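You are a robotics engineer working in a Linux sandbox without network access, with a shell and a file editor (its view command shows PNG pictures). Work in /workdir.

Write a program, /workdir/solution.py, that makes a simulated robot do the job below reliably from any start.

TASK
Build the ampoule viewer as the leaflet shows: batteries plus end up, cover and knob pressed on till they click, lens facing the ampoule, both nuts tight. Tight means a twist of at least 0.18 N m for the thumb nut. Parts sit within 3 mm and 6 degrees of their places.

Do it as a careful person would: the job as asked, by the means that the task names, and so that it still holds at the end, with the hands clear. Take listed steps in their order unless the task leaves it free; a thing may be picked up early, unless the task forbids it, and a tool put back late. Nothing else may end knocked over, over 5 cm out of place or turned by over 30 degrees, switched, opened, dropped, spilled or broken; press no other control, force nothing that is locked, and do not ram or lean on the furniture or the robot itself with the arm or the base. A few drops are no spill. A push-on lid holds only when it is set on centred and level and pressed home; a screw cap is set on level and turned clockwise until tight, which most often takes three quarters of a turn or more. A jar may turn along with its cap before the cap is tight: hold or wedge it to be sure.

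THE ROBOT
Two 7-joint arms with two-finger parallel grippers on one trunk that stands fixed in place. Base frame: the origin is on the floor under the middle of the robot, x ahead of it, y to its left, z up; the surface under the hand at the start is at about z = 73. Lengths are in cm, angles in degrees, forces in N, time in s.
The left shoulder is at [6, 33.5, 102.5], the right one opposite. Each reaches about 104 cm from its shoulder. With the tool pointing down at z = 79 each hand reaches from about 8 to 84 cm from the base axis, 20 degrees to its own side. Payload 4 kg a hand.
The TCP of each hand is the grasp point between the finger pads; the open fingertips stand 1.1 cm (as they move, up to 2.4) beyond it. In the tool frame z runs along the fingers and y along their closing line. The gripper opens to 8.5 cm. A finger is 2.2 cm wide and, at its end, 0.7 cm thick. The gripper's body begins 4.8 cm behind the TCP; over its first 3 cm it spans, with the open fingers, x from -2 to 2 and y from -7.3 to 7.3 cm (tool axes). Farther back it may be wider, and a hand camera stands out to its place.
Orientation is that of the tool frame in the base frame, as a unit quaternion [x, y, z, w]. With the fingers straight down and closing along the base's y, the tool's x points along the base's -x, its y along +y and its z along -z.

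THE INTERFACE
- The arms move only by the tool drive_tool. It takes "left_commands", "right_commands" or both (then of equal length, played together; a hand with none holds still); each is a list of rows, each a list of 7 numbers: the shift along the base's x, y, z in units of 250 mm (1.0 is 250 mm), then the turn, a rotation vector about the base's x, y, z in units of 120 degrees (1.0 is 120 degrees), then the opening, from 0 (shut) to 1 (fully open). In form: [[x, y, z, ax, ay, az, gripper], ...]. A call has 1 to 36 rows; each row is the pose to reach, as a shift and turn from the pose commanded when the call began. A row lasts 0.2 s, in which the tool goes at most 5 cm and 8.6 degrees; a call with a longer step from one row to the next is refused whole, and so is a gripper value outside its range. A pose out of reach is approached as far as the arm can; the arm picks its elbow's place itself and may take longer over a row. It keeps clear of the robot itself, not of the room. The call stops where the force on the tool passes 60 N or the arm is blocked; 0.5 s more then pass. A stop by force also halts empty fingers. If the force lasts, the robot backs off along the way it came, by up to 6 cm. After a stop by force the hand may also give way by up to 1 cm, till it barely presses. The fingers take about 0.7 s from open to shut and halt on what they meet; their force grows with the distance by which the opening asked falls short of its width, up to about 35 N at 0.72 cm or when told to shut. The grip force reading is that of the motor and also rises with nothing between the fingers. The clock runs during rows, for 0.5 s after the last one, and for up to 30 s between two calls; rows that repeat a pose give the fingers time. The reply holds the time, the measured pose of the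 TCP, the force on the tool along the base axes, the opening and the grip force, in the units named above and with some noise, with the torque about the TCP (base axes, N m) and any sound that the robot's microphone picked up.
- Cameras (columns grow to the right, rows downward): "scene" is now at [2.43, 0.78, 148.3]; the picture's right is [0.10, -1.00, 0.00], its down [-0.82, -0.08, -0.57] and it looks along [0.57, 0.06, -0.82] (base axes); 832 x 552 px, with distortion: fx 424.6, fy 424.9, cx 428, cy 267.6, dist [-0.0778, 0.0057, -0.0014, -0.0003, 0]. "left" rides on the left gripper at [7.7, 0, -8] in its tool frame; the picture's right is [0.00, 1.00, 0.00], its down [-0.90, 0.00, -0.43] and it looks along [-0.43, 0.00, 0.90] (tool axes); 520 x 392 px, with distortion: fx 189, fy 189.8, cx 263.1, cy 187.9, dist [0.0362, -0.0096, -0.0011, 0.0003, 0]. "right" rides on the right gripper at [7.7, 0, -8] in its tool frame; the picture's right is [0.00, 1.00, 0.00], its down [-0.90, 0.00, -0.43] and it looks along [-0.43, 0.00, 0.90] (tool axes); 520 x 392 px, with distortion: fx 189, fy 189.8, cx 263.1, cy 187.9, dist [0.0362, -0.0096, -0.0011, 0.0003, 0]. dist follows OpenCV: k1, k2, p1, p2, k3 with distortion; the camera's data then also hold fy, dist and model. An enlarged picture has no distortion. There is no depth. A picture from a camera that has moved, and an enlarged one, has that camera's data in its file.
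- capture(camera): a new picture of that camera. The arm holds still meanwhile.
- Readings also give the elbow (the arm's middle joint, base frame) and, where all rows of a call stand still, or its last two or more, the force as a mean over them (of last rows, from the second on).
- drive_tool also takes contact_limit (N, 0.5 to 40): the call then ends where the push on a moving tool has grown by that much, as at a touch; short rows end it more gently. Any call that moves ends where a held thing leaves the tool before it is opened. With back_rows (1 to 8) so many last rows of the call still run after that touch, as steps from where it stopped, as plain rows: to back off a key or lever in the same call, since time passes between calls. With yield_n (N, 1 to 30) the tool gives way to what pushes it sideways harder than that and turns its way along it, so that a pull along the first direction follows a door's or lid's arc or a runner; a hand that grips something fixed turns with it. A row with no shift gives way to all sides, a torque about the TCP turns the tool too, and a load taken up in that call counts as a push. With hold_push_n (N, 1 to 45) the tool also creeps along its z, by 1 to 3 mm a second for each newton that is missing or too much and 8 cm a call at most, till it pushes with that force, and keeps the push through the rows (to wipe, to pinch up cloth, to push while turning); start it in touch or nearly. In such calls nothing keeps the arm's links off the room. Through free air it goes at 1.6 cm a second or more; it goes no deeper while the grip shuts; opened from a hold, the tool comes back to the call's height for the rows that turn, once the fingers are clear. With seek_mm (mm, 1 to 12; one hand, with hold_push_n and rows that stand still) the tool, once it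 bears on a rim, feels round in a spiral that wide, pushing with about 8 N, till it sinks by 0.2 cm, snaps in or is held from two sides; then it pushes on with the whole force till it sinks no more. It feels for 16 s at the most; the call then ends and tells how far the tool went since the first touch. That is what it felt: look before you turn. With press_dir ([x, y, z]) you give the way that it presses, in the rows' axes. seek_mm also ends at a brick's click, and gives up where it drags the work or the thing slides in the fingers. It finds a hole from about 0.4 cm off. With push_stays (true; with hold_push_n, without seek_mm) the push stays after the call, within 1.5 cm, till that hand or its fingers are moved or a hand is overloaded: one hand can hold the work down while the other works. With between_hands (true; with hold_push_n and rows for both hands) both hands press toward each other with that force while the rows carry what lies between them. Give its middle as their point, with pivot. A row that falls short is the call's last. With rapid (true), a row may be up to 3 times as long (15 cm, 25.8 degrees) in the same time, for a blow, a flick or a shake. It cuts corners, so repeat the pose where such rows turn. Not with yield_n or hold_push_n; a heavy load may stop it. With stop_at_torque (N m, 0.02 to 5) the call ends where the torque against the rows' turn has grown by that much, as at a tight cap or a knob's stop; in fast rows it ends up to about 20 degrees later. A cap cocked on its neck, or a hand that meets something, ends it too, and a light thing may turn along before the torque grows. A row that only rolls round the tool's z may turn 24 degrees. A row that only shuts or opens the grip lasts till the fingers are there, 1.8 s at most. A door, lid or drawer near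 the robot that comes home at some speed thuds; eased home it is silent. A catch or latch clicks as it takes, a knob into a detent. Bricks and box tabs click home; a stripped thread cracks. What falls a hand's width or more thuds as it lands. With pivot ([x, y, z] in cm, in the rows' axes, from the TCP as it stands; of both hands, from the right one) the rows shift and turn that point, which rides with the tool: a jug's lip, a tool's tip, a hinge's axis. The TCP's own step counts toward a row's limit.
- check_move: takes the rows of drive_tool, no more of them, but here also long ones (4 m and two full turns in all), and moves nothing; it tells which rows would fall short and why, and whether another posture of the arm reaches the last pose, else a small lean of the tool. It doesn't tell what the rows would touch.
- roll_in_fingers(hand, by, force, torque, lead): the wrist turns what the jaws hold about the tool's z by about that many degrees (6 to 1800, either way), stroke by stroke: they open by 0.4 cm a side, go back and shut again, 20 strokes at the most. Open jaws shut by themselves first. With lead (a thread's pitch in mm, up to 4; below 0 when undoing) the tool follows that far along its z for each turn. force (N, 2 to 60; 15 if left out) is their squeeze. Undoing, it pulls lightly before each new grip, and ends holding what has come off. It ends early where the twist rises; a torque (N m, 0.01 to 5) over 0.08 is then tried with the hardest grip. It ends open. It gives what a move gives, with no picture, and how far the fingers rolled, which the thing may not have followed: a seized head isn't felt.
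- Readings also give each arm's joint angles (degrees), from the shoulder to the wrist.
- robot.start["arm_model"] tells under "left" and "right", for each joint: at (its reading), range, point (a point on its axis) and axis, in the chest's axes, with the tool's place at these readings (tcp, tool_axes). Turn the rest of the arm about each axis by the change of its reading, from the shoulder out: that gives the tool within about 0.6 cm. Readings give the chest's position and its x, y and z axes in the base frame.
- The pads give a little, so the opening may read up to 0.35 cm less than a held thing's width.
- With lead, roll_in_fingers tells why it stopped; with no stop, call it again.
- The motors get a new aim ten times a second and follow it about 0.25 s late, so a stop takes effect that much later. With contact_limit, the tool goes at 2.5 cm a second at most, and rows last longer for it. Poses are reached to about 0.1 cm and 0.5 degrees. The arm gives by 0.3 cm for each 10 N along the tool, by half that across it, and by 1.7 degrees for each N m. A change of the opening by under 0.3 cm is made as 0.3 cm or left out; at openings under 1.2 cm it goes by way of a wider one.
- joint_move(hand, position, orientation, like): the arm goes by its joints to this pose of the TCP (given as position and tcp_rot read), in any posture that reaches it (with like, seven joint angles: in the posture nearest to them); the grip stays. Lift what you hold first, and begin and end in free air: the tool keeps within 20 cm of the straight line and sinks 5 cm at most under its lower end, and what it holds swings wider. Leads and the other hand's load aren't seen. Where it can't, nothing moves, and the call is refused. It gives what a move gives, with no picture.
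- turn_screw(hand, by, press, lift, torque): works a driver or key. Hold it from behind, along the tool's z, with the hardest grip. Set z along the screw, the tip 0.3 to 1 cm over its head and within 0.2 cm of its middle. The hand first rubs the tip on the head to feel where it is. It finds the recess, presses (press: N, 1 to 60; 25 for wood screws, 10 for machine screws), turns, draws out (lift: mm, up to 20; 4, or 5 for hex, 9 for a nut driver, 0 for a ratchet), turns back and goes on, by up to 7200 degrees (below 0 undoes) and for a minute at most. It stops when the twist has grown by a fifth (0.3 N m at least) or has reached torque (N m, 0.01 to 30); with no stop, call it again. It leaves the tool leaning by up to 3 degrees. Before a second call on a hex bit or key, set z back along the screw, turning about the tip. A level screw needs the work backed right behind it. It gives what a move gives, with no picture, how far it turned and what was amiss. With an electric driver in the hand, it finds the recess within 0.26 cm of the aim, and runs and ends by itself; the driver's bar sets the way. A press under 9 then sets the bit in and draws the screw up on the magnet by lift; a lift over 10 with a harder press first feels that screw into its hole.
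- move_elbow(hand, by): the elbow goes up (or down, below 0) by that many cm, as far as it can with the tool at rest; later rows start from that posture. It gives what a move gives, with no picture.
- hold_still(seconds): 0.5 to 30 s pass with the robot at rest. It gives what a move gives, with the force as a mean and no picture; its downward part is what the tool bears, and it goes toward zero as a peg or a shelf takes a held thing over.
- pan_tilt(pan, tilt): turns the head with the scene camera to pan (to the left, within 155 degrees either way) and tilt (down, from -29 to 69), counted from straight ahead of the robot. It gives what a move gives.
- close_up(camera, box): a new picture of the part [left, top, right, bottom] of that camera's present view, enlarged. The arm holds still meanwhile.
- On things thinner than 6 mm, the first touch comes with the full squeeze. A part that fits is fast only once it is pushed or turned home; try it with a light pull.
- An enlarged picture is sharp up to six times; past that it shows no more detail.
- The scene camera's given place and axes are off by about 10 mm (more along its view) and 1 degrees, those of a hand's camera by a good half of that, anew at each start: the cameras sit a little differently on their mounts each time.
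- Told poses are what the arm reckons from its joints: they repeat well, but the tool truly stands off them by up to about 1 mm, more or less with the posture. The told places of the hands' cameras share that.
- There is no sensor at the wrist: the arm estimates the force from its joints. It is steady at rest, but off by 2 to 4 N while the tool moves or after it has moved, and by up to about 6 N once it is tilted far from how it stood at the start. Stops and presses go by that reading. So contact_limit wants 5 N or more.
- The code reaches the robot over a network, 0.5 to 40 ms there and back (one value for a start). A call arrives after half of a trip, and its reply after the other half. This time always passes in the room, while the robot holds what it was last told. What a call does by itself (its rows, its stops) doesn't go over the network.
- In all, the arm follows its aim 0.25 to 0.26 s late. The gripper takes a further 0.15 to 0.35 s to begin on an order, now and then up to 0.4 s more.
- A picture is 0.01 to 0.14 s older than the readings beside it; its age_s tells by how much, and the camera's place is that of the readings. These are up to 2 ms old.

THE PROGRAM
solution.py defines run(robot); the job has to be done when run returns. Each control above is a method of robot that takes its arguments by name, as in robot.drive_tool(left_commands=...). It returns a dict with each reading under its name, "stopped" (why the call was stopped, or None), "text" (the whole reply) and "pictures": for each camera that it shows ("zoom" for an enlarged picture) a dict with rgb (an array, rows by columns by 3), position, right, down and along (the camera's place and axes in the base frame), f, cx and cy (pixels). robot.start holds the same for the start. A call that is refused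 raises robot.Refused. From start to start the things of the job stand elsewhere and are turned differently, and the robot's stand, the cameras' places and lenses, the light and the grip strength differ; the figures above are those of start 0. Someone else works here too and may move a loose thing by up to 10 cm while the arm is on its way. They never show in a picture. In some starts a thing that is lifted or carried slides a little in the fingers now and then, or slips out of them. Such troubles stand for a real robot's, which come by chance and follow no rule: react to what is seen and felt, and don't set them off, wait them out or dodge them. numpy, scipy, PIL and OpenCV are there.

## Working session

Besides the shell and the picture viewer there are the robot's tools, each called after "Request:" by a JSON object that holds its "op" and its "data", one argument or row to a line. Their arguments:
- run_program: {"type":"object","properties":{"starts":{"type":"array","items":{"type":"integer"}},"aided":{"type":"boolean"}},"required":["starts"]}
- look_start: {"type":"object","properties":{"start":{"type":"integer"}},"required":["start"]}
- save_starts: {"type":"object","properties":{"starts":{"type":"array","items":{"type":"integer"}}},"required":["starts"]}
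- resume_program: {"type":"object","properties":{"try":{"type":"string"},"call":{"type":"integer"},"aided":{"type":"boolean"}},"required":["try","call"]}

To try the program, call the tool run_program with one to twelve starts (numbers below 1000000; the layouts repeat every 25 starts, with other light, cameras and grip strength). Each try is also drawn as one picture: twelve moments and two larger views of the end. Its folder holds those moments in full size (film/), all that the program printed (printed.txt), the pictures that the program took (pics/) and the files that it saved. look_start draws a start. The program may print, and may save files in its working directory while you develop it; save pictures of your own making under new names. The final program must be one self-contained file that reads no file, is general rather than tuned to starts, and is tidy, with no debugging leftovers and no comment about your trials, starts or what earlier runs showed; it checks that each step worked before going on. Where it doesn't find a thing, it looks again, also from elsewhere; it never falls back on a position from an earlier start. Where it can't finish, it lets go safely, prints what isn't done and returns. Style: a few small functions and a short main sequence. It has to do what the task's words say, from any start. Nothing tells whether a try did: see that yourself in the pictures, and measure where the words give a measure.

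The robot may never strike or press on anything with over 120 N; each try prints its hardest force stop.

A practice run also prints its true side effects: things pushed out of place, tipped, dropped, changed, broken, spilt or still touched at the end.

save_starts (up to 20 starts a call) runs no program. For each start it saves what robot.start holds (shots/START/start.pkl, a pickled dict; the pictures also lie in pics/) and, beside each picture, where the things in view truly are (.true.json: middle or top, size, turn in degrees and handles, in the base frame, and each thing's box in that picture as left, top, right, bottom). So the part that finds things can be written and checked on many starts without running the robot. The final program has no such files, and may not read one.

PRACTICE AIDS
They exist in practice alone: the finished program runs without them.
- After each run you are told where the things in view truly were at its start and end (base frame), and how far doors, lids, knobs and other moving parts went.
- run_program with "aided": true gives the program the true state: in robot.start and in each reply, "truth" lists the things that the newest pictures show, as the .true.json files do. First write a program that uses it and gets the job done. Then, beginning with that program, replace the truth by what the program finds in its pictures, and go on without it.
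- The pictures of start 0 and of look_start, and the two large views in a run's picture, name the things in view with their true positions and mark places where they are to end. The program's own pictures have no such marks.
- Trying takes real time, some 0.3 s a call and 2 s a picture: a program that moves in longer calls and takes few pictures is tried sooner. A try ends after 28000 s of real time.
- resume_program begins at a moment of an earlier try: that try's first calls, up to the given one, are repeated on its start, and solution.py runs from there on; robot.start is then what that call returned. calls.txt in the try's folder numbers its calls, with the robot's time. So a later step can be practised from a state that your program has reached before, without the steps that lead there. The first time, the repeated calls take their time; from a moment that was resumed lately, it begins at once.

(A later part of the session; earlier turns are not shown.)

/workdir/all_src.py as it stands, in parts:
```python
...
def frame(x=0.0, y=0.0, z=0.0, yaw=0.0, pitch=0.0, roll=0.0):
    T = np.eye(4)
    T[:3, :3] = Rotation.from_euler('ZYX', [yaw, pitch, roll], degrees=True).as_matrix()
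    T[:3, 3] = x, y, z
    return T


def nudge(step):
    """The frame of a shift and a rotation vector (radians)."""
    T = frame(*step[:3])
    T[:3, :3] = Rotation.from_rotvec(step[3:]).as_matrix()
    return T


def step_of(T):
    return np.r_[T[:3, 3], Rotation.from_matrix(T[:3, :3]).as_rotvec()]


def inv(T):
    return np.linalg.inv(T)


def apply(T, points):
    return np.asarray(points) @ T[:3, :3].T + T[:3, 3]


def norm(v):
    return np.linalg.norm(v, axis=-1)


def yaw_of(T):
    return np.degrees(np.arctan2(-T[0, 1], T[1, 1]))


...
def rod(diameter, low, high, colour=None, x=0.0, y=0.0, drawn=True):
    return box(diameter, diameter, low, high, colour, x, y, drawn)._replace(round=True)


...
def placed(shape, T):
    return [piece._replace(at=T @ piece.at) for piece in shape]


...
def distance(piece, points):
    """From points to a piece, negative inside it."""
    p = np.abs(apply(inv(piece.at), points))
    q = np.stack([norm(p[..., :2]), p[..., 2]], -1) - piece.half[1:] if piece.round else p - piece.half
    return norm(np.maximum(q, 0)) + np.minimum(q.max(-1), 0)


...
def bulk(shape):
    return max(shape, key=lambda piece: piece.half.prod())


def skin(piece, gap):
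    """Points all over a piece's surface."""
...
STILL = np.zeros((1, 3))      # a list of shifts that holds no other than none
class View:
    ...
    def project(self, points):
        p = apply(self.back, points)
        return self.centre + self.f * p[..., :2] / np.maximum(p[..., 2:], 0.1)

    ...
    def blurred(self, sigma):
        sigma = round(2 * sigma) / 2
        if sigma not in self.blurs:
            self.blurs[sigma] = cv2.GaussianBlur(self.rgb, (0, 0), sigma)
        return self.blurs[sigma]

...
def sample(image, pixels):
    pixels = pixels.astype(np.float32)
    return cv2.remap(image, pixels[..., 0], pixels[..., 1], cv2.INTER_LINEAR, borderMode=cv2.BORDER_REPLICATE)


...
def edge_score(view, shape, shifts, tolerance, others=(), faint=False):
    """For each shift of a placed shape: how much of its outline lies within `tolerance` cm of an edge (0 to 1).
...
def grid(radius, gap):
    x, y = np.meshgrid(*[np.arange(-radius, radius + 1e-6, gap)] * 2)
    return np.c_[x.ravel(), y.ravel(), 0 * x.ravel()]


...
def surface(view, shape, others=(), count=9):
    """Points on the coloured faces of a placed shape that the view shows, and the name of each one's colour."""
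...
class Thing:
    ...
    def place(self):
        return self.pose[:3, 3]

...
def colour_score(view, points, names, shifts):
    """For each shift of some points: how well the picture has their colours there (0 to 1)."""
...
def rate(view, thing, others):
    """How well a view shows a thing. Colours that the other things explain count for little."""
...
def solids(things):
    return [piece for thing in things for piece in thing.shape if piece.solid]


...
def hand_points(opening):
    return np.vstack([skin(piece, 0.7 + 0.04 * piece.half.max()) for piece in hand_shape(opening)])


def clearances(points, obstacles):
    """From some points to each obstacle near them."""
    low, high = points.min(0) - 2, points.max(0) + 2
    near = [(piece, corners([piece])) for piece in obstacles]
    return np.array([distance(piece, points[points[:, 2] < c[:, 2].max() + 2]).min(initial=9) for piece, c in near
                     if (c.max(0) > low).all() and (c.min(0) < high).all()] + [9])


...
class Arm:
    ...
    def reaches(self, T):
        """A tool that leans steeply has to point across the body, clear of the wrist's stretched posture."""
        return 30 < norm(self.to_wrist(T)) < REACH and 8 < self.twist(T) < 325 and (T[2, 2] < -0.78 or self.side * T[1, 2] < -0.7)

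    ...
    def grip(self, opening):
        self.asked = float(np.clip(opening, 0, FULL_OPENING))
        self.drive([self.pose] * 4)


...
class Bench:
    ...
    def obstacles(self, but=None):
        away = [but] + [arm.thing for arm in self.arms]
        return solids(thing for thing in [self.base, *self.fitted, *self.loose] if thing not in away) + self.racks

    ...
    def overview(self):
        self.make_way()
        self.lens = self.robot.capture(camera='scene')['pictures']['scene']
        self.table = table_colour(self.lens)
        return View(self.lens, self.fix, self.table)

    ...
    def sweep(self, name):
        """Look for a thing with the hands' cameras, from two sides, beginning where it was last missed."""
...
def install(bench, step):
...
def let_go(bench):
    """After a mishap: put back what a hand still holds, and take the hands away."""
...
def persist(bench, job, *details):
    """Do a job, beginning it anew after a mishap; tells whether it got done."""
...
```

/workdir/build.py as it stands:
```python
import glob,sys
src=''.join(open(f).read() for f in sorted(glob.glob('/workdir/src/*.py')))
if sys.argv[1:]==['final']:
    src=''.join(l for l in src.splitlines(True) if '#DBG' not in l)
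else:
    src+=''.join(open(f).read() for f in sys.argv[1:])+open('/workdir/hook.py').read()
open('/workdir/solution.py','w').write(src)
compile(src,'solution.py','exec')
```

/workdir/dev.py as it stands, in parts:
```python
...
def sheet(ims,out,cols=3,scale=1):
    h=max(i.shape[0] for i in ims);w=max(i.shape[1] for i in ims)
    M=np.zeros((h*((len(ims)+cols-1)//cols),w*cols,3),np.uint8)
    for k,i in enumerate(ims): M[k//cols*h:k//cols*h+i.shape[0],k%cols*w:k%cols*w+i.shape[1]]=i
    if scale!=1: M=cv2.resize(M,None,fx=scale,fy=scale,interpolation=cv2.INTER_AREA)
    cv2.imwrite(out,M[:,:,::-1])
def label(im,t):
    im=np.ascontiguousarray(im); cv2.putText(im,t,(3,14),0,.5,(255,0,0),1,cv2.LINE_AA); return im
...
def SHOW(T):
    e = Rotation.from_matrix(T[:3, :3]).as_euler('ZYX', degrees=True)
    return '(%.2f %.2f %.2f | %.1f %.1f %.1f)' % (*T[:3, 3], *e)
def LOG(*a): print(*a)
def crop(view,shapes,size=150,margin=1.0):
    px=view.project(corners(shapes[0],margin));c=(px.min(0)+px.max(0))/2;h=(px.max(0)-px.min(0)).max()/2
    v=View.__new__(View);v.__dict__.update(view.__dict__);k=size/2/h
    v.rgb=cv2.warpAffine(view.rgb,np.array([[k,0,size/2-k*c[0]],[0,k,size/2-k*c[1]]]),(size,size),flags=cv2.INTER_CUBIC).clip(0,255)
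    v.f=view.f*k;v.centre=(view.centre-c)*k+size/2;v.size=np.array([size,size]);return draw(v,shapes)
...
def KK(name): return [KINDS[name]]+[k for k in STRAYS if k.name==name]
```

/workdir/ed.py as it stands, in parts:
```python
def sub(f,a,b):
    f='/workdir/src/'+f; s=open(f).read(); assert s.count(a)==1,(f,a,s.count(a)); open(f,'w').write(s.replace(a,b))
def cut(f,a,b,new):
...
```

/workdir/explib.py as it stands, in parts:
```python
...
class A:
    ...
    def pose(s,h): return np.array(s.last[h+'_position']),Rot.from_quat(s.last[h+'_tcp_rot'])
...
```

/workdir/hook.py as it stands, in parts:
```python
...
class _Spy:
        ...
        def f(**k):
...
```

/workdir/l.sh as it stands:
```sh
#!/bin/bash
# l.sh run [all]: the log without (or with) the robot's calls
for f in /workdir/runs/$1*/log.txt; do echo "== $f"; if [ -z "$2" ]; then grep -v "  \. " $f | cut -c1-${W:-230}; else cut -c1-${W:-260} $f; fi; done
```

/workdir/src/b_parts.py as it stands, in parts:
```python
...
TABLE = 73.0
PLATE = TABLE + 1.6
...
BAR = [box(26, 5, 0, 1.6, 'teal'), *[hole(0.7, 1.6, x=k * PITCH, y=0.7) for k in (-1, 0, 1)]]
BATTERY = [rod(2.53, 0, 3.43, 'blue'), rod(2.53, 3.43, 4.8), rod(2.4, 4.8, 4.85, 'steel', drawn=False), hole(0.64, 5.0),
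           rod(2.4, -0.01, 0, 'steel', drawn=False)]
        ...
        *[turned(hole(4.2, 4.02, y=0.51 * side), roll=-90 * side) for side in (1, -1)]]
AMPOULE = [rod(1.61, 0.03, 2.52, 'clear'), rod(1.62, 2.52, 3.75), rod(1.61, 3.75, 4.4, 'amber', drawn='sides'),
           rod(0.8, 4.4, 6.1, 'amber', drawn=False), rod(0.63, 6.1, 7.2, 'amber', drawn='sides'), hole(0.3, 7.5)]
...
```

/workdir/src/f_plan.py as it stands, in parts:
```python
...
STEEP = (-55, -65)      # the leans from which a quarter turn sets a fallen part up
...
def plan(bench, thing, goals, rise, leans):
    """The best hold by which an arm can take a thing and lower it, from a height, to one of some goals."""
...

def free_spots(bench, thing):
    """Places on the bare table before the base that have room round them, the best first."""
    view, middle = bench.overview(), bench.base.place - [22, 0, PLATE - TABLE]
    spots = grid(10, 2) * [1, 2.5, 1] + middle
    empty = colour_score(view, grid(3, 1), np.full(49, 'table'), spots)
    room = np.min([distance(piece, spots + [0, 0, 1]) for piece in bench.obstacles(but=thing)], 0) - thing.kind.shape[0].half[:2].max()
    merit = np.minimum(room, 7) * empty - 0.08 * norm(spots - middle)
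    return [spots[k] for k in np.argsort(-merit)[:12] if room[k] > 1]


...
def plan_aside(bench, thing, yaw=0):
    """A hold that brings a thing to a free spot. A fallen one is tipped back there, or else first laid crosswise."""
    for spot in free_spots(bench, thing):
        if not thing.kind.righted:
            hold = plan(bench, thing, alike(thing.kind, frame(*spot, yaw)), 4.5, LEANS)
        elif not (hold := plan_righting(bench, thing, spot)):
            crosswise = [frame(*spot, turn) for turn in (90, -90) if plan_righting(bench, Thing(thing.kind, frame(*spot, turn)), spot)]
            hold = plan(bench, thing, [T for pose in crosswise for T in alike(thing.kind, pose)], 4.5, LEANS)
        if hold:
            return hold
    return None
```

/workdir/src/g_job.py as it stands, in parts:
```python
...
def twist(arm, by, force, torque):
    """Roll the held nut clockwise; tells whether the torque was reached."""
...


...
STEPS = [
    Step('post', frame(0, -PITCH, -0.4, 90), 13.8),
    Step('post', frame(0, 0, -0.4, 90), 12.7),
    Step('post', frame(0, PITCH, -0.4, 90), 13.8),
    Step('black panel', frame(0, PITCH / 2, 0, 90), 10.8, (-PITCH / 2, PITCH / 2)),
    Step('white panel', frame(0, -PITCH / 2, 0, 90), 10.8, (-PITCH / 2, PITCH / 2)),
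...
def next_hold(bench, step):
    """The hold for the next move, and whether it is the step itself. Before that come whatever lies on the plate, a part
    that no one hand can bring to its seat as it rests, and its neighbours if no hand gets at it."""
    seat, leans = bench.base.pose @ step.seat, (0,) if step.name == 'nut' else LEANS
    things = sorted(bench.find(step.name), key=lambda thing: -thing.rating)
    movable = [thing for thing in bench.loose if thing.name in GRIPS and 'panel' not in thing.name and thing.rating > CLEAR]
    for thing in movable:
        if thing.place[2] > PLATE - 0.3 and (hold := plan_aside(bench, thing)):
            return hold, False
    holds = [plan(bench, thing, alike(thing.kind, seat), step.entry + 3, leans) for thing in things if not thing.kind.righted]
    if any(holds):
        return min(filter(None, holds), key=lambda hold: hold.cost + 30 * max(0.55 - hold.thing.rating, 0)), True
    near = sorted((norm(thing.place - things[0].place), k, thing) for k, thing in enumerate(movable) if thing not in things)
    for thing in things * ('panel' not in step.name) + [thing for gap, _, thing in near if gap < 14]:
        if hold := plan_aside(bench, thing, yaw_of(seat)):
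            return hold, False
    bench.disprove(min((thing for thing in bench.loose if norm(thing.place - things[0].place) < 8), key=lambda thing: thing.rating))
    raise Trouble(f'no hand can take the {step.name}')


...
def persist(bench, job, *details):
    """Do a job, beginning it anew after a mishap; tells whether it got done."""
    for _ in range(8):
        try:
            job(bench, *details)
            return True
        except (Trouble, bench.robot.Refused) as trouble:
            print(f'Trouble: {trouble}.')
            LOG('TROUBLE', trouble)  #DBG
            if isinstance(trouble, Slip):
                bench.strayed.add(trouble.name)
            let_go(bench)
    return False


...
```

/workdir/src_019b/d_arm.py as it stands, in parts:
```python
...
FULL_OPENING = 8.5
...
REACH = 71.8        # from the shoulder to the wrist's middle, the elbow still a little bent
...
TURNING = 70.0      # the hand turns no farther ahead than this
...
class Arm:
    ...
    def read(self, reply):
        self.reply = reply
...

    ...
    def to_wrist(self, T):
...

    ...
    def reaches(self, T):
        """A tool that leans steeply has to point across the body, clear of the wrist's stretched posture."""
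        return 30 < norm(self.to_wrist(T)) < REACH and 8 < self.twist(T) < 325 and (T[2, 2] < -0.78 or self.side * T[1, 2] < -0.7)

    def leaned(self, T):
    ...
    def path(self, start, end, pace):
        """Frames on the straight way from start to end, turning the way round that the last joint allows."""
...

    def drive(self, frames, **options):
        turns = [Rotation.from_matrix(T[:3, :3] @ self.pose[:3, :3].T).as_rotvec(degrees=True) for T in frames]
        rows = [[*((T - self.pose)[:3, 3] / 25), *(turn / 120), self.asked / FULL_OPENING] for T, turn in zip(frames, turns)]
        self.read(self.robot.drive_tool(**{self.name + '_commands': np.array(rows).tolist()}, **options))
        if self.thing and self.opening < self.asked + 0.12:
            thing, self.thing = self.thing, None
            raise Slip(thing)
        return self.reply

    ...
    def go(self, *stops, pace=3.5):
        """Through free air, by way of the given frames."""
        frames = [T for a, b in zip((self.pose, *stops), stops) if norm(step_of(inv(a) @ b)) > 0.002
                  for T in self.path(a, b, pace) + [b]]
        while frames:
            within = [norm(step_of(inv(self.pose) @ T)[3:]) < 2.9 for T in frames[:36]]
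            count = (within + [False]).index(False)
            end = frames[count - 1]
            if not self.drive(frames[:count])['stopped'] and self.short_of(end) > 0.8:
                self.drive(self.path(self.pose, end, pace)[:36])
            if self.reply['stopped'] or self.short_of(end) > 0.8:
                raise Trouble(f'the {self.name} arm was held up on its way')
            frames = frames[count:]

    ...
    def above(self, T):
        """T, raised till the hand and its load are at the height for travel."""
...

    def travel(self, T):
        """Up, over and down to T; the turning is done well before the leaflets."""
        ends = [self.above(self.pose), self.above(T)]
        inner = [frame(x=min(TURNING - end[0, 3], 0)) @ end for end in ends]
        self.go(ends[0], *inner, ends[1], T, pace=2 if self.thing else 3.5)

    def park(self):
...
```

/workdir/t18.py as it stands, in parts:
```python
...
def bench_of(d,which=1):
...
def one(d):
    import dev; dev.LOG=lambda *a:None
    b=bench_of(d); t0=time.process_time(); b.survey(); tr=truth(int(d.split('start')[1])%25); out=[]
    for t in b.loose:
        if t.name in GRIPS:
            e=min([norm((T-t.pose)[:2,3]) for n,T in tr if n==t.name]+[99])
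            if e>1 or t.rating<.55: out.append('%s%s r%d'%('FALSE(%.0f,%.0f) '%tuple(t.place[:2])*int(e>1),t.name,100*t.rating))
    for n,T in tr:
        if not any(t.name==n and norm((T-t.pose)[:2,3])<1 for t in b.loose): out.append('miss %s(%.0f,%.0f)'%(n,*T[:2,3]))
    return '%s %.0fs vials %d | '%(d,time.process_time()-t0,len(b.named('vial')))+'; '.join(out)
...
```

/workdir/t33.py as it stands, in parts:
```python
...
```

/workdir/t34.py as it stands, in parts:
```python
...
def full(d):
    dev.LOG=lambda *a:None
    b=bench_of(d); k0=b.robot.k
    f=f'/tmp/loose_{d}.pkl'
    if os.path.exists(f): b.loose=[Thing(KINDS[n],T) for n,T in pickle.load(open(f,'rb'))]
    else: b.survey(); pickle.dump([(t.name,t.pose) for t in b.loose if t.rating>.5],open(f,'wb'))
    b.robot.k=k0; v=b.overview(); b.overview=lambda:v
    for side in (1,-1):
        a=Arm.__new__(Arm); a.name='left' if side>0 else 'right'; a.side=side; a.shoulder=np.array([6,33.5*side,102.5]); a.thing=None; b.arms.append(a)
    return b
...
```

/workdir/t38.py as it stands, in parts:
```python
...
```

View /workdir/m1.png

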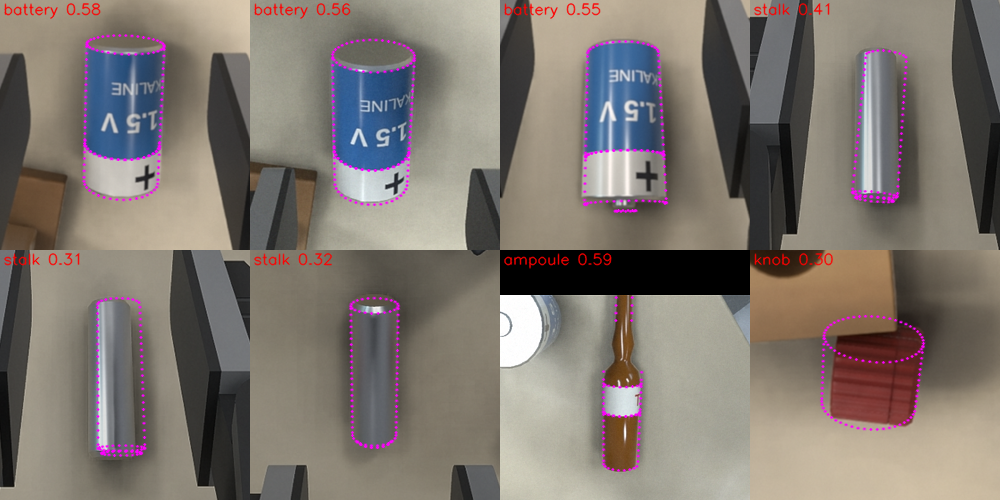

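```bash
cd /workdir && cat > e1.py <<'EOF'
from ed import *
sub('b_parts.py',"AMPOULE = [rod(1.61, 0.03, 2.52, 'clear'),","AMPOULE = [rod(1.61, 0.03, 2.52),")
sub('b_parts.py',"rod(2.53, 3.43, 4.8), rod","rod(2.53, 3.43, 4.8, 'pale'), rod")
sub('d_arm.py','''        """A tool that leans steeply has to point across the body, clear of the wrist's stretched posture."""
        return 30 < norm(self.to_wrist(T)) < REACH and 8 < self.twist(T) < 325 and (T[2, 2] < -0.78 or self.side * T[1, 2] < -0.7)
''','''        """The wrist keeps off the other shoulder, and a tool that leans steeply has to point across the body."""
        wrist = self.to_wrist(T)
        free = 30 < norm(wrist) < REACH and norm(wrist + [0, 2 * self.shoulder[1], 0]) > 25
        return free and 8 < self.twist(T) < 325 and (T[2, 2] < -0.78 or self.side * T[1, 2] < -0.7)
''')
sub('d_arm.py','''    def drive(self, frames, **options):
        turns = [Rotation.from_matrix(T[:3, :3] @ self.pose[:3, :3].T).as_rotvec(degrees=True) for T in frames]
        rows = [[*((T - self.pose)[:3, 3] / 25), *(turn / 120), self.asked / FULL_OPENING] for T, turn in zip(frames, turns)]
        self.read(self.robot.drive_tool(**{self.name + '_commands': np.array(rows).tolist()}, **options))
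''','''    def way(self, stops, pace):
        return [T for a, b in zip((self.pose, *stops), stops) if norm(step_of(inv(a) @ b)) > 0.002 for T in self.path(a, b, pace) + [b]]

    def commands(self, frames):
        turns = [Rotation.from_matrix(T[:3, :3] @ self.pose[:3, :3].T).as_rotvec(degrees=True) for T in frames]
        rows = [[*((T - self.pose)[:3, 3] / 25), *(turn / 120), self.asked / FULL_OPENING] for T, turn in zip(frames, turns)]
        return {self.name + '_commands': np.array(rows).tolist()}

    def can_carry(self, start, end):
        """Ask the robot whether the arm gets to one frame and on to another."""
        frames = self.way([*self.route(self.pose, start), *self.route(start, end)], 2)
        kept = [frames[k] for k in np.linspace(0, len(frames) - 1, 36).astype(int)]
        LOG('check', self.name, SHOW(start), SHOW(end), self.robot.check_move(**self.commands(kept))['text'][:200])  #DBG
        return 'fall short' not in self.robot.check_move(**self.commands(kept))['text']

    def drive(self, frames, **options):
        self.read(self.robot.drive_tool(**self.commands(frames), **options))
''')
sub('d_arm.py','''        frames = [T for a, b in zip((self.pose, *stops), stops) if norm(step_of(inv(a) @ b)) > 0.002
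                  for T in self.path(a, b, pace) + [b]]
''','''        frames = self.way(stops, pace)
''')
sub('d_arm.py','''    def travel(self, T):
        """Up, over and down to T; the turning is done well before the leaflets."""
        ends = [self.above(self.pose), self.above(T)]
        inner = [frame(x=min(TURNING - end[0, 3], 0)) @ end for end in ends]
        self.go(ends[0], *inner, ends[1], T, pace=2 if self.thing else 3.5)
''','''    def route(self, start, end):
        """Up, over and down; the turning is done well before the leaflets."""
        tops = [self.above(start), self.above(end)]
        return [tops[0], *(frame(x=min(TURNING - top[0, 3], 0)) @ top for top in tops), tops[1], end]

    def travel(self, T):
        self.go(*self.route(self.pose, T), pace=2 if self.thing else 3.5)
''')
cut('f_plan.py','def free_spots(','@@END@@' if 0 else '    for spot in free_spots(bench, thing):','''def free_spots(bench, body):
    """Places on the bare table before the base that have room round the points of a body, the best first."""
    view, middle = bench.overview(), bench.base.place - [20, 0, PLATE - TABLE]
    spots = grid(10, 2) * [1, 2.5, 1] + middle
    empty = colour_score(view, grid(3, 1), np.full(49, 'table'), spots)
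    room = np.min([distance(piece, spots[:, None] + body).min(1) for piece in bench.obstacles()], 0)
    merit = np.minimum(room, 7) * empty - 0.08 * norm(spots - middle)
    return [spots[k] for k in np.argsort(-merit)[:16] if room[k] > 1]


def plan_righting(bench, thing, spot):
    hold = plan(bench, thing, [frame(*spot, turn) @ thing.kind.righted[1] for turn in range(0, 360, 15)], 4.5, STEEP)
    return hold if hold and hold.arm.can_carry(hold.pick @ hold.grasp, hold.put @ hold.grasp) else None


def plan_aside(bench, thing):
    """A hold that brings a thing to a free spot, turned as in its seat. A fallen one is tipped back there, or else
    first laid crosswise."""
    yaw = next(yaw_of(step.seat) for step in STEPS if step.name == thing.name)
    turns = range(0, 180, 45) if thing.kind.righted else [yaw]
    body = np.vstack([skin(bulk(placed(thing.kind.shape, frame(yaw=turn))), 3) for turn in turns])
''')
sub('f_plan.py',"for spot in free_spots(bench, thing):","for spot in free_spots(bench, body):")
sub('g_job.py',"plan_aside(bench, thing, yaw_of(seat))","plan_aside(bench, thing)")
sub('g_job.py',"    for _ in range(8):\n        try:","    for _ in range(12):\n        try:")
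EOF
python3 e1.py; export OMP_NUM_THREADS=1; python3 - <<'EOF'
import re
s=open('/workdir/t34.py').read()
s=s.replace("a.thing=None; b.arms.append(a)","a.thing=None; a.can_carry=lambda *k:True; b.arms.append(a)")
open('/workdir/t34.py','w').write(s)
EOF
python3 t38.py | head -6; sed -i 's/t.rating<.55/(t.rating<.55 or t.name in ("battery","ampoule"))/' t18.py; python3 t18.py 020_start79 020_start82 020_start84 020_start86 019_start50 019_start52 019_start53 019_start58 017_start26 017_start30 017_start33 017_start35; W=900 ./l.sh 020 | grep -m4 -E "survey" | grep -oE "(battery|ampoule) [^;]*" | tr '\n' ' '
```

```text
022_start102 55 battery 0.58 (48.74 28.28 73.02 | -143.3 3.1 -0.0) {'pale': 1.0, 'blue': 1.0} edge 0.66 agree 0.56 coarse 0.77
     [('(48.61 28.21 73.00 | 37.0 -0.0 0.0)', 0.54), ('(49.94 26.72 73.00 | -59.3 -0.0 -0.0)', 0.19), ('(45.90 26.21 73.00 | -144.0 0.0 -0.0)', 0.07)]
022_start102 59 battery 0.56 (48.57 28.33 73.04 | -143.1 1.8 -0.0) {'pale': 1.0, 'blue': 1.0} edge 0.63 agree 0.57 coarse 0.77
     [('(48.50 28.32 73.00 | -142.1 0.0 0.0)', 0.53), ('(46.74 27.00 73.00 | -143.0 0.0 -0.0)', 0.12)]
022_start102 166 battery 0.55 (27.10 17.46 72.88 | -89.1 -1.3 0.0) {'pale': 1.0, 'blue': 1.0} edge 0.63 agree 0.63 coarse 0.85
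     [('(27.12 17.51 73.00 | -89.5 0.0 0.0)', 0.55), ('(29.00 15.86 73.00 | 179.7 -0.0 0.0)', 0.14), ('(29.77 17.94 73.00 | 21.8 0.0 -0.0)', 0.04)]
020_start79 30s vials 8 | battery r81; battery r74; ampoule r67
020_start82 31s vials 8 | battery r77; ampoule r71; battery r66
020_start84 31s vials 8 | battery r76; battery r74; ampoule r67; post r54; FALSE(44,58) stalk r37; miss stalk(46,-0)
020_start86 29s vials 8 | battery r82; battery r77; ampoule r69; FALSE(85,-22) stalk r40; lens r37; miss stalk(75,16)
019_start50 29s vials 8 | battery r79; battery r73; ampoule r70
019_start52 29s vials 8 | battery r74; ampoule r69; miss battery(74,19); miss cup(74,13); miss lens(75,1)
019_start53 30s vials 8 | battery r69; ampoule r67; battery r63
019_start58 30s vials 8 | battery r77; battery r71; ampoule r70; lens r52; miss cup(74,-3)
017_start26 30s vials 8 | battery r80; battery r72; ampoule r67
017_start30 30s vials 8 | battery r74; battery r71; ampoule r69; FALSE(50,48) stalk r36; miss stalk(74,-14); miss knob(75,3)
017_start33 31s vials 8 | battery r77; battery r74; ampoule r66; lens r46; miss cup(74,-3)
017_start35 30s vials 8 | battery r72; ampoule r67; battery r65; FALSE(71,7) post r31; miss post(54,34)
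battery 75.7,31.3,73.0 0 r81 battery 56.7,20.7,73.0 0 r74 ampoule 43.5,-24.5,73.4 0 r67 battery 75.7,31.4,73.0 0 r81 battery 56.7,20.7,73.0 0 r74 ampoule 43.5,-24.5,73.4 0 r67 battery 74.9,11.6,73.0 0 r77 ampoule 58.1,-38.3,73.4 0 r71 battery 40.6,0.8,73.0 0 r67 battery 74.9,11.6,73.0 0 r75 ampoule 58.1,-38.3,73.4 0 r71 battery 40.6,0.8,73.0 0 r67 
```

```bash
cd /workdir && cat > t39.py <<'EOF'
from t18 import *
import dev; dev.LOG=lambda *a:None
ims=[]
r='022_start102'; b=bench_of(r); v,_=kept(r,55); others=solids([b.base]); k=KK('battery')[1]
for T in (frame(48.61,28.21,73,37),frame(48.74,28.28,73,-143)):
    t=Thing(k,T); sh=t.shape; P,N=surface(v,sh,others,6)
    print(rate(v,t,others),{str(c):(round(float(colour_score(v,P[N==c],N[N==c],STILL)[0]),2),int((N==c).sum())) for c in set(N)},edge_score(v,sh,STILL,.06,others,True))
    tint=np.log((sample(v.blurred(1),v.project(P)[None])[0]+12)/(v.table+12)); 
    for c in set(N): x=tint[N==c]; print(c,np.median(x[:,0]-x[:,1]).round(2),np.median(x[:,2]-x[:,1]).round(2),np.median(x.mean(1)).round(2))
    ims.append(label(crop(v,[sh],250,1),'x'))
print(v.table); sheet(ims,'m1.png',4)
EOF
OMP_NUM_THREADS=1 python3 t39.py
```

```text
0.5398309951696886 {'pale': (1.0, 28), 'blue': (1.0, 36)} [0.613]
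pale 0.0 -0.0 -0.51
blue -0.46 0.47 -0.7
0.557738426330193 {'pale': (1.0, 21), 'blue': (1.0, 36)} [0.634]
pale -0.06 0.09 -0.03
blue -0.42 0.44 -0.66
[208.729 192.86  167.997]
```

```bash
cd /workdir && sed -i "s/rod(2.53, 3.43, 4.8, 'pale'), rod/rod(2.53, 3.43, 4.8, 'steel'), rod/" src/b_parts.py && export OMP_NUM_THREADS=1 && python3 t39.py | grep -v "^[pbs]" ; python3 t18.py 020_start79 020_start82 020_start84 020_start86 019_start50 019_start53 017_start26 017_start35 | grep -oE "^[0-9_a-z]*|battery r[0-9]*|miss battery" | tr '\n' ' '; sed -i 's/>.45\]/>.65]/' t33.py; python3 t33.py | cut -c1-100
```

```text
0.41750258923489475 {'steel': (0.77, 28), 'blue': (1.0, 36)} [0.613]
0.5504059028361701 {'steel': (0.99, 21), 'blue': (1.0, 36)} [0.634]
[208.729 192.86  167.997]
020_start79 battery r81 battery r74 020_start82 battery r77 battery r66 020_start84 battery r76 battery r74 020_start86 battery r82 battery r73 019_start50 battery r77 battery r73 019_start53 battery r69 battery r63 017_start26 battery r80 battery r72 017_start35 battery r72 battery r65 50 battery 0.8s coarse 0.78 *69
55 battery 1.6s coarse 0.93 *74 50 8 0 8
57 battery 1.3s coarse 0.71 *70 0 0
57 battery 0.8s coarse 0.72 *70
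57 stalk 2.5s coarse 0.73 78 38 44 *59 33 0 34 0 0 0 15 76 27 0 22 0 37 37 40 36 25 45 63 0 39
53 stalk 2.5s coarse 0.75 24 34 3 42 41 33 *40 34 37 27 28 69 31 32 33 31 15 28 30 33 35 34 *77 21 2
50 stalk 2.9s coarse 0.73 46 33 *63 40 30 36 38 35 33 38 28 38 33 29 31 19 28 16 20 38 23 20 24 29 2
55 lens 6.0s coarse 0.82 *69 27 16 9 10 6 20 13 0 19 9 0 0 0 8 0 9 13 9
```

```bash
cd /workdir && cat > x4.py <<'EOF'


_state = {}
_fit_in = fit_in
def fit_in(bench, hold, step):
    arm, thing = hold.arm, hold.thing
    if _state['drop']:
        _state['drop'] = False
        h = _rng.uniform(7, 14) + 6 * (thing.name == 'post')
        T = frame(z=h) @ arm.pose
        arm.go(T)
        for _ in range(20):
            axis = _rng.normal(size=2); axis /= norm(axis)
            U = frame(*T[:3, 3]) @ nudge(np.r_[0, 0, 0, axis * np.radians(_rng.uniform(22, 37)), 0]) @ frame(*-T[:3, 3]) @ T
            if arm.reaches(U) and clearances(apply(U, hand_points(hold.width + 1.5)), bench.obstacles()).min() > 1 and U[0, 3] < 72:
                arm.go(U)
                break
        LOG('INJECT drop', thing.name, SHOW(arm.pose @ arm.held))
        arm.grip(arm.opening + 1.5)
    _fit_in(bench, hold, step)


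def run(robot):
    global _rng
    seed = int(robot.start['left_position'][0] * 100 + robot.start['right_position'][0] * 10 + robot.start['pictures']['scene']['position'][0] * 1000)
    _rng = np.random.default_rng(seed)
    chosen = [(1, 6, 7, 9, 11, 15), (2, 8, 10, 12, 13, 14)][seed % 2]
    bench = Bench(robot)
    persist(bench, Bench.find_base) and persist(bench, Bench.calibrate)
    for k, step in enumerate(STEPS):
        _state['drop'] = k in chosen
        for _ in range(8):
            try:
                install(bench, step)
                if k in chosen: LOG('== DONE', step.name)
                break
            except (Trouble, robot.Refused) as trouble:
                LOG('TROUBLE', trouble)
                if isinstance(trouble, Slip):
                    bench.strayed.add(trouble.name)
                let_go(bench)
                bench.overview()
                LOG('TRUTH', [(t['centre'], t.get('tilt'), t['yaw']) for t in robot.truth if t['name'].endswith(step.name) and not any(norm(f.place[:2] - t['centre'][:2]) < 1 for f in bench.fitted)])
        else:
            LOG('== FAILED', step.name)
    let_go(bench)
    bench.overview()
EOF
cat > r.sh <<'EOF'
#!/bin/bash
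# r.sh run: the recovery story
W=${W:-150} ./l.sh $1 | grep -E "INJECT|TROUBLE|TRUTH|==|sweep.*\[\(|plan .*_|Error|line|real time|fall short" | awk '{k=$0; sub(/^\[[0-9]+\] /,"",k); if (!(k in seen) || k ~ /TROUBLE/) print; seen[k]=1}' | grep -v "was dropped$" | sed "s/TROUBLE the/!/; s/INJECT drop/DROP/; s/cost [0-9.]* w [0-9.]*//; s/\(\.[0-9]\)[0-9]/\1/g; s/ -\?180.0)/)/g; s/\/workdir\/runs\///"
EOF
chmod +x r.sh; python3 build.py x4.py
```

```text
(no output)
```

Request:
{"op": "run_program", "data": {
  "starts": [101,103,104,105],
  "aided": true
}}

```text
start 101: the program ran to its end; ended at 3204 s after 1777 calls; force stops 0; side effects: none; picture: runs/023_start101/film.png
truly, at the start (base frame, cm): grooved post middle [56.6, 33.5, 79.4], turned -77.0 degrees; grooved post middle [57.9, 28.0, 79.4], turned -77.0 degrees; grooved post middle [59.2, 22.6, 79.4], turned -77.0 degrees; black panel middle [70.7, 10.3, 79.1], turned -91.0 degrees; white panel middle [70.4, -2.9, 79.1], turned -91.0 degrees; lamp bar middle [66.7, 30.1, 73.8], turned -89.0 degrees; battery middle [73.6, 37.8, 75.5], turned 154.0 degrees; battery middle [37.7, 24.0, 75.5], turned -106.0 degrees; spinner cup middle [68.2, -18.6, 74.4], turned 147.0 degrees; lens stalk middle [63.2, -17.9, 75.0], turned -138.0 degrees; magnifying lens middle [62.5, -29.8, 76.3], turned 99.0 degrees; test ampoule middle [39.6, -30.5, 77.1], turned -98.0 degrees; thumb nut middle [77.4, -24.9, 73.7], turned 57.0 degrees; thumb nut middle [64.6, -13.2, 73.7], turned 95.0 degrees; battery cover middle [33.3, 0.9, 74.4], turned 87.0 degrees; dimmer knob middle [50.3, -22.2, 73.9], turned 89.0 degrees
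truly, at the end (base frame, cm): grooved post middle [58.8, -8.5, 79.8], turned -90.0 degrees; grooved post middle [62.5, 23.9, 74.2], turned -167.0 degrees; grooved post middle [58.8, 2.4, 79.8], turned -90.0 degrees; black panel middle [58.7, 8.0, 80.0], turned -89.0 degrees; white panel middle [58.8, -3.0, 80.0], turned -89.0 degrees; lamp bar middle [58.0, 2.5, 86.3], turned -90.0 degrees; spinner cup middle [53.6, 2.5, 76.0], turned -108.0 degrees; lens stalk middle [41.0, 2.7, 73.6], turned -5.0 degrees; magnifying lens middle [49.0, 2.6, 79.1], turned 88.0 degrees; test ampoule middle [53.5, 2.5, 79.4], turned -15.0 degrees; thumb nut middle [39.0, 2.5, 73.7], turned 165.0 degrees; thumb nut middle [58.8, 13.5, 87.6], turned -94.0 degrees; battery cover middle [49.8, 11.3, 78.8], turned 90.0 degrees; dimmer knob middle [49.8, -7.0, 75.7], turned 31.0 degrees; white order box inner wall middle [36.2, 73.0, 73.1], turned to 0.0 degrees (shut 90.0, open 0.0); white order box wall top middle [38.5, 73.0, 73.1], turned to -0.0 degrees (shut 90.0, open 0.0)
truly, parts that move: white order box inner wall turns from 90 (shut) to 0 (open) degrees: 0 at the start, 0 to 0 on the way, 0 at the end; white order box wall top turns from 90 (shut) to 0 (open) degrees: -0 at the start, -0 to -0 on the way, -0 at the end

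start 103: the program ran to its end; ended at 4340 s after 2574 calls; force stops 0; side effects: none; picture: runs/023_start103/film.png
truly, at the start (base frame, cm): grooved post middle [54.4, 28.2, 79.4], turned -75.0 degrees; grooved post middle [55.9, 22.8, 79.4], turned -75.0 degrees; grooved post middle [57.4, 17.4, 79.4], turned -75.0 degrees; black panel middle [70.4, 7.8, 79.1], turned -86.0 degrees; white panel middle [71.4, -5.3, 79.1], turned -86.0 degrees; lamp bar middle [75.3, 31.6, 73.8], turned 158.0 degrees; battery middle [48.3, 4.5, 75.5], turned -86.0 degrees; battery middle [40.8, 11.0, 75.5], turned -150.0 degrees; spinner cup middle [63.3, -23.7, 74.4], turned 7.0 degrees; lens stalk middle [45.0, 8.2, 75.0], turned 17.0 degrees; magnifying lens middle [57.5, -11.8, 77.9], turned -150.0 degrees; test ampoule middle [53.8, -36.7, 77.1], turned -95.0 degrees; thumb nut middle [80.7, -18.8, 73.7], turned -18.0 degrees; thumb nut middle [33.3, -34.9, 73.7], turned -179.0 degrees; battery cover middle [40.5, -0.6, 74.4], turned 47.0 degrees; dimmer knob middle [71.6, -13.8, 73.9], turned -102.0 degrees
truly, at the end (base frame, cm): grooved post middle [89.0, 23.6, 74.0], turned 122.0 degrees; grooved post middle [63.8, -2.5, 79.8], turned -90.0 degrees; grooved post middle [63.8, -13.4, 79.8], turned -90.0 degrees; black panel middle [64.3, 3.0, 80.0], turned -97.0 degrees; white panel middle [63.8, -8.0, 79.9], turned -90.0 degrees; lamp bar middle [63.1, -2.4, 86.2], turned -90.0 degrees; spinner cup middle [58.6, -2.5, 76.0], turned 22.0 degrees; lens stalk middle [46.6, 6.4, 73.6], turned 74.0 degrees; magnifying lens middle [53.8, -2.5, 79.1], turned -91.0 degrees; test ampoule middle [58.5, -2.4, 79.4], turned -156.0 degrees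; thumb nut middle [63.8, -13.5, 88.1], turned -90.0 degrees; thumb nut middle [63.8, 8.5, 87.6], turned -132.0 degrees; battery cover middle [54.8, 6.3, 78.8], turned 90.0 degrees; dimmer knob middle [54.8, -12.0, 75.7], turned -158.0 degrees; white order box inner wall middle [41.1, 68.0, 73.1], turned to 0.0 degrees (shut 90.0, open 0.0); white order box wall top middle [43.5, 68.0, 73.1], turned to -0.0 degrees (shut 90.0, open 0.0)
truly, parts that move: white order box inner wall turns from 90 (shut) to 0 (open) degrees: 0 at the start, 0 to 0 on the way, 0 at the end; white order box wall top turns from 90 (shut) to 0 (open) degrees: -0 at the start, -0 to -0 on the way, -0 at the end

start 104: the program ran to its end; ended at 2877 s after 1146 calls; force stops 0; side effects: av nut2 on the floor; av lens on the floor; picture: runs/023_start104/film.png
truly, at the start (base frame, cm): grooved post middle [39.3, 34.8, 79.4], turned -69.0 degrees; grooved post middle [41.3, 29.5, 79.4], turned -69.0 degrees; grooved post middle [43.3, 24.3, 79.4], turned -69.0 degrees; black panel middle [71.9, 9.8, 79.1], turned -97.0 degrees; white panel middle [70.4, -3.3, 79.1], turned -97.0 degrees; lamp bar middle [64.1, 30.6, 73.8], turned -90.0 degrees; battery middle [56.5, 20.8, 75.5], turned 165.0 degrees; battery middle [75.5, 31.4, 75.5], turned 1.0 degrees; spinner cup middle [54.5, -34.6, 74.4], turned 63.0 degrees; lens stalk middle [45.9, -36.2, 75.0], turned -1.0 degrees; magnifying lens middle [65.3, -33.8, 76.3], turned 180.0 degrees; test ampoule middle [43.3, -24.5, 77.1], turned -80.0 degrees; thumb nut middle [60.3, -17.3, 73.7], turned 69.0 degrees; thumb nut middle [38.7, -5.1, 73.7], turned -158.0 degrees; battery cover middle [68.1, -15.1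, 74.4], turned -107.0 degrees; dimmer knob middle [36.0, 1.5, 73.9], turned 76.0 degrees
truly, at the end (base frame, cm): grooved post middle [58.8, 2.5, 79.8], turned -88.0 degrees; grooved post middle [58.8, 13.5, 79.8], turned -90.0 degrees; grooved post middle [58.8, -8.5, 79.8], turned -90.0 degrees; black panel middle [58.8, 8.0, 80.0], turned -90.0 degrees; white panel middle [58.8, -2.9, 80.0], turned -91.0 degrees; lamp bar middle [58.2, 2.4, 86.2], turned -90.0 degrees; spinner cup middle [53.6, 2.5, 76.0], turned -1.0 degrees; lens stalk middle [49.0, 2.5, 76.6], turned 29.0 degrees; test ampoule middle [53.5, 2.5, 79.4], turned -3.0 degrees; thumb nut middle [58.8, 13.5, 87.7], turned 124.0 degrees; battery cover middle [49.8, 11.3, 78.8], turned -90.0 degrees; dimmer knob middle [49.8, -7.0, 75.7], turned 80.0 degrees; white order box inner wall middle [36.1, 73.0, 73.1], turned to 0.0 degrees (shut 90.0, open 0.0); white order box wall top middle [38.5, 73.0, 73.1], turned to -0.0 degrees (shut 90.0, open 0.0); white order box front wall middle [40.9, 73.0, 73.1], turned to -0.0 degrees (shut 90.0, open 0.0); white order box right front ear middle [40.7, 62.3, 73.1], turned to -0.0 degrees (shut 90.0, open 0.0)
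truly, parts that move: white order box inner wall turns from 90 (shut) to 0 (open) degrees: 0 at the start, 0 to 0 on the way, 0 at the end; white order box wall top turns from 90 (shut) to 0 (open) degrees: -0 at the start, -0 to -0 on the way, -0 at the end; white order box front wall turns from 90 (shut) to 0 (open) degrees: -0 at the start, -0 to -0 on the way, -0 at the end; white order box right lid wing turns from 90 (shut) to 0 (open) degrees: 0 at the start, 0 to 0 on the way, 0 at the end; white order box right side turns from 90 (shut) to 0 (open) degrees: 0 at the start, 0 to 0 on the way, 0 at the end; white order box right front ear turns from 90 (shut) to 0 (open) degrees: -0 at the start, -0 to -0 on the way, -0 at the end

start 105: the program ran to its end; ended at 2157 s after 963 calls; force stops 0; side effects: none; picture: runs/023_start105/film.png
truly, at the start (base frame, cm): grooved post middle [49.8, 30.2, 79.4], turned -67.0 degrees; grooved post middle [52.0, 25.0, 79.4], turned -67.0 degrees; grooved post middle [54.1, 19.9, 79.4], turned -67.0 degrees; black panel middle [67.3, 4.8, 79.1], turned -90.0 degrees; white panel middle [67.1, -8.4, 79.1], turned -90.0 degrees; lamp bar middle [67.4, 34.8, 73.8], turned 102.0 degrees; battery middle [39.3, 0.3, 75.5], turned -41.0 degrees; battery middle [58.5, 37.1, 75.5], turned -47.0 degrees; spinner cup middle [52.6, -24.6, 74.4], turned -60.0 degrees; lens stalk middle [74.1, -14.1, 75.0], turned 64.0 degrees; magnifying lens middle [44.5, -23.8, 76.3], turned -104.0 degrees; test ampoule middle [37.1, -27.3, 77.1], turned -99.0 degrees; thumb nut middle [72.1, -22.5, 73.7], turned 98.0 degrees; battery cover middle [74.1, -33.5, 74.4], turned -108.0 degrees; dimmer knob middle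 [75.3, 3.4, 73.9], turned -5.0 degrees; parts holder middle [38.1, -21.4, 74.5], turned -99.0 degrees
truly, at the end (base frame, cm): grooved post middle [58.8, -8.5, 79.8], turned -90.0 degrees; grooved post middle [58.8, 2.5, 79.8], turned -90.0 degrees; grooved post middle [58.8, 13.6, 79.8], turned -90.0 degrees; black panel middle [58.8, 8.0, 80.0], turned -90.0 degrees; white panel middle [58.7, -2.9, 80.0], turned -90.0 degrees; lamp bar middle [58.0, 2.6, 86.2], turned -90.0 degrees; spinner cup middle [53.6, 2.5, 76.0], turned 77.0 degrees; lens stalk middle [49.0, 2.5, 76.6], turned 19.0 degrees; magnifying lens middle [32.8, -23.3, 74.3], turned 16.0 degrees; test ampoule middle [53.5, 2.5, 79.4], turned -70.0 degrees; thumb nut middle [58.8, -8.5, 87.7], turned -140.0 degrees; thumb nut middle [58.8, 13.5, 87.7], turned -39.0 degrees; battery cover middle [49.8, 11.3, 78.8], turned -90.0 degrees; dimmer knob middle [49.8, -7.0, 75.7], turned 32.0 degrees; white order box inner wall middle [36.1, 73.0, 73.1], turned to 0.0 degrees (shut 90.0, open 0.0); white order box wall top middle [38.5, 73.0, 73.1], turned to -0.0 degrees (shut 90.0, open 0.0)
truly, parts that move: white order box inner wall turns from 90 (shut) to 0 (open) degrees: 0 at the start, 0 to 0 on the way, 0 at the end; white order box wall top turns from 90 (shut) to 0 (open) degrees: -0 at the start, -0 to -0 on the way, -0 at the end
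```

```bash
cd /workdir; cat r.sh l.sh v.sh; wc -l src/*.py; cat build.py; cat x4.py
```

```text
#!/bin/bash
# r.sh run: the recovery story
W=${W:-150} ./l.sh $1 | grep -E "INJECT|TROUBLE|TRUTH|==|sweep.*\[\(|plan .*_|Error|line|real time|fall short" | awk '{k=$0; sub(/^\[[0-9]+\] /,"",k); if (!(k in seen) || k ~ /TROUBLE/) print; seen[k]=1}' | grep -v "was dropped$" | sed "s/TROUBLE the/!/; s/INJECT drop/DROP/; s/cost [0-9.]* w [0-9.]*//; s/\(\.[0-9]\)[0-9]/\1/g; s/ -\?180.0)/)/g; s/\/workdir\/runs\///"
#!/bin/bash
# l.sh run [all]: the log without (or with) the robot's calls
for f in /workdir/runs/$1*/log.txt; do echo "== $f"; if [ -z "$2" ]; then grep -v "  \. " $f | cut -c1-${W:-230}; else cut -c1-${W:-260} $f; fi; done
#!/bin/bash
# v.sh run from to : the full log between two calls, shortened
W=400 ./l.sh $1 all | awk -F'[][]' -v a=$2 -v b=$3 '($2>=a && $2<=b)' | grep -v "aim error" | sed "s/; the commanded pose.*//; s/the force on the tool changed by as much as was asked/TOUCH/; s/'contact_limit'/cl/; s/ (left hand)//; s/ (right hand)//; s/  \. drive//" | cut -c1-${W:-190}
  162 src/a_geom.py
  112 src/b_parts.py
  201 src/c_view.py
  126 src/c_wfind.py
  220 src/d_arm.py
  150 src/e_bench.py
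  105 src/f_plan.py
  361 src/g_job.py
 1437 total
import glob,sys
src=''.join(open(f).read() for f in sorted(glob.glob('/workdir/src/*.py')))
if sys.argv[1:]==['final']:
    src=''.join(l for l in src.splitlines(True) if '#DBG' not in l)
else:
    src+=''.join(open(f).read() for f in sys.argv[1:])+open('/workdir/hook.py').read()
open('/workdir/solution.py','w').write(src)
compile(src,'solution.py','exec')


_state = {}
_fit_in = fit_in
def fit_in(bench, hold, step):
    arm, thing = hold.arm, hold.thing
    if _state['drop']:
        _state['drop'] = False
        h = _rng.uniform(7, 14) + 6 * (thing.name == 'post')
        T = frame(z=h) @ arm.pose
        arm.go(T)
        for _ in range(20):
            axis = _rng.normal(size=2); axis /= norm(axis)
            U = frame(*T[:3, 3]) @ nudge(np.r_[0, 0, 0, axis * np.radians(_rng.uniform(22, 37)), 0]) @ frame(*-T[:3, 3]) @ T
            if arm.reaches(U) and clearances(apply(U, hand_points(hold.width + 1.5)), bench.obstacles()).min() > 1 and U[0, 3] < 72:
                arm.go(U)
                break
        LOG('INJECT drop', thing.name, SHOW(arm.pose @ arm.held))
        arm.grip(arm.opening + 1.5)
    _fit_in(bench, hold, step)


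def run(robot):
    global _rng
    seed = int(robot.start['left_position'][0] * 100 + robot.start['right_position'][0] * 10 + robot.start['pictures']['scene']['position'][0] * 1000)
    _rng = np.random.default_rng(seed)
    chosen = [(1, 6, 7, 9, 11, 15), (2, 8, 10, 12, 13, 14)][seed % 2]
    bench = Bench(robot)
    persist(bench, Bench.find_base) and persist(bench, Bench.calibrate)
    for k, step in enumerate(STEPS):
        _state['drop'] = k in chosen
        for _ in range(8):
            try:
                install(bench, step)
                if k in chosen: LOG('== DONE', step.name)
                break
            except (Trouble, robot.Refused) as trouble:
                LOG('TROUBLE', trouble)
                if isinstance(trouble, Slip):
                    bench.strayed.add(trouble.name)
                let_go(bench)
                bench.overview()
                LOG('TRUTH', [(t['centre'], t.get('tilt'), t['yaw']) for t in robot.truth if t['name'].endswith(step.name) and not any(norm(f.place[:2] - t['centre'][:2]) < 1 for f in bench.fitted)])
        else:
            LOG('== FAILED', step.name)
    let_go(bench)
    bench.overview()
```

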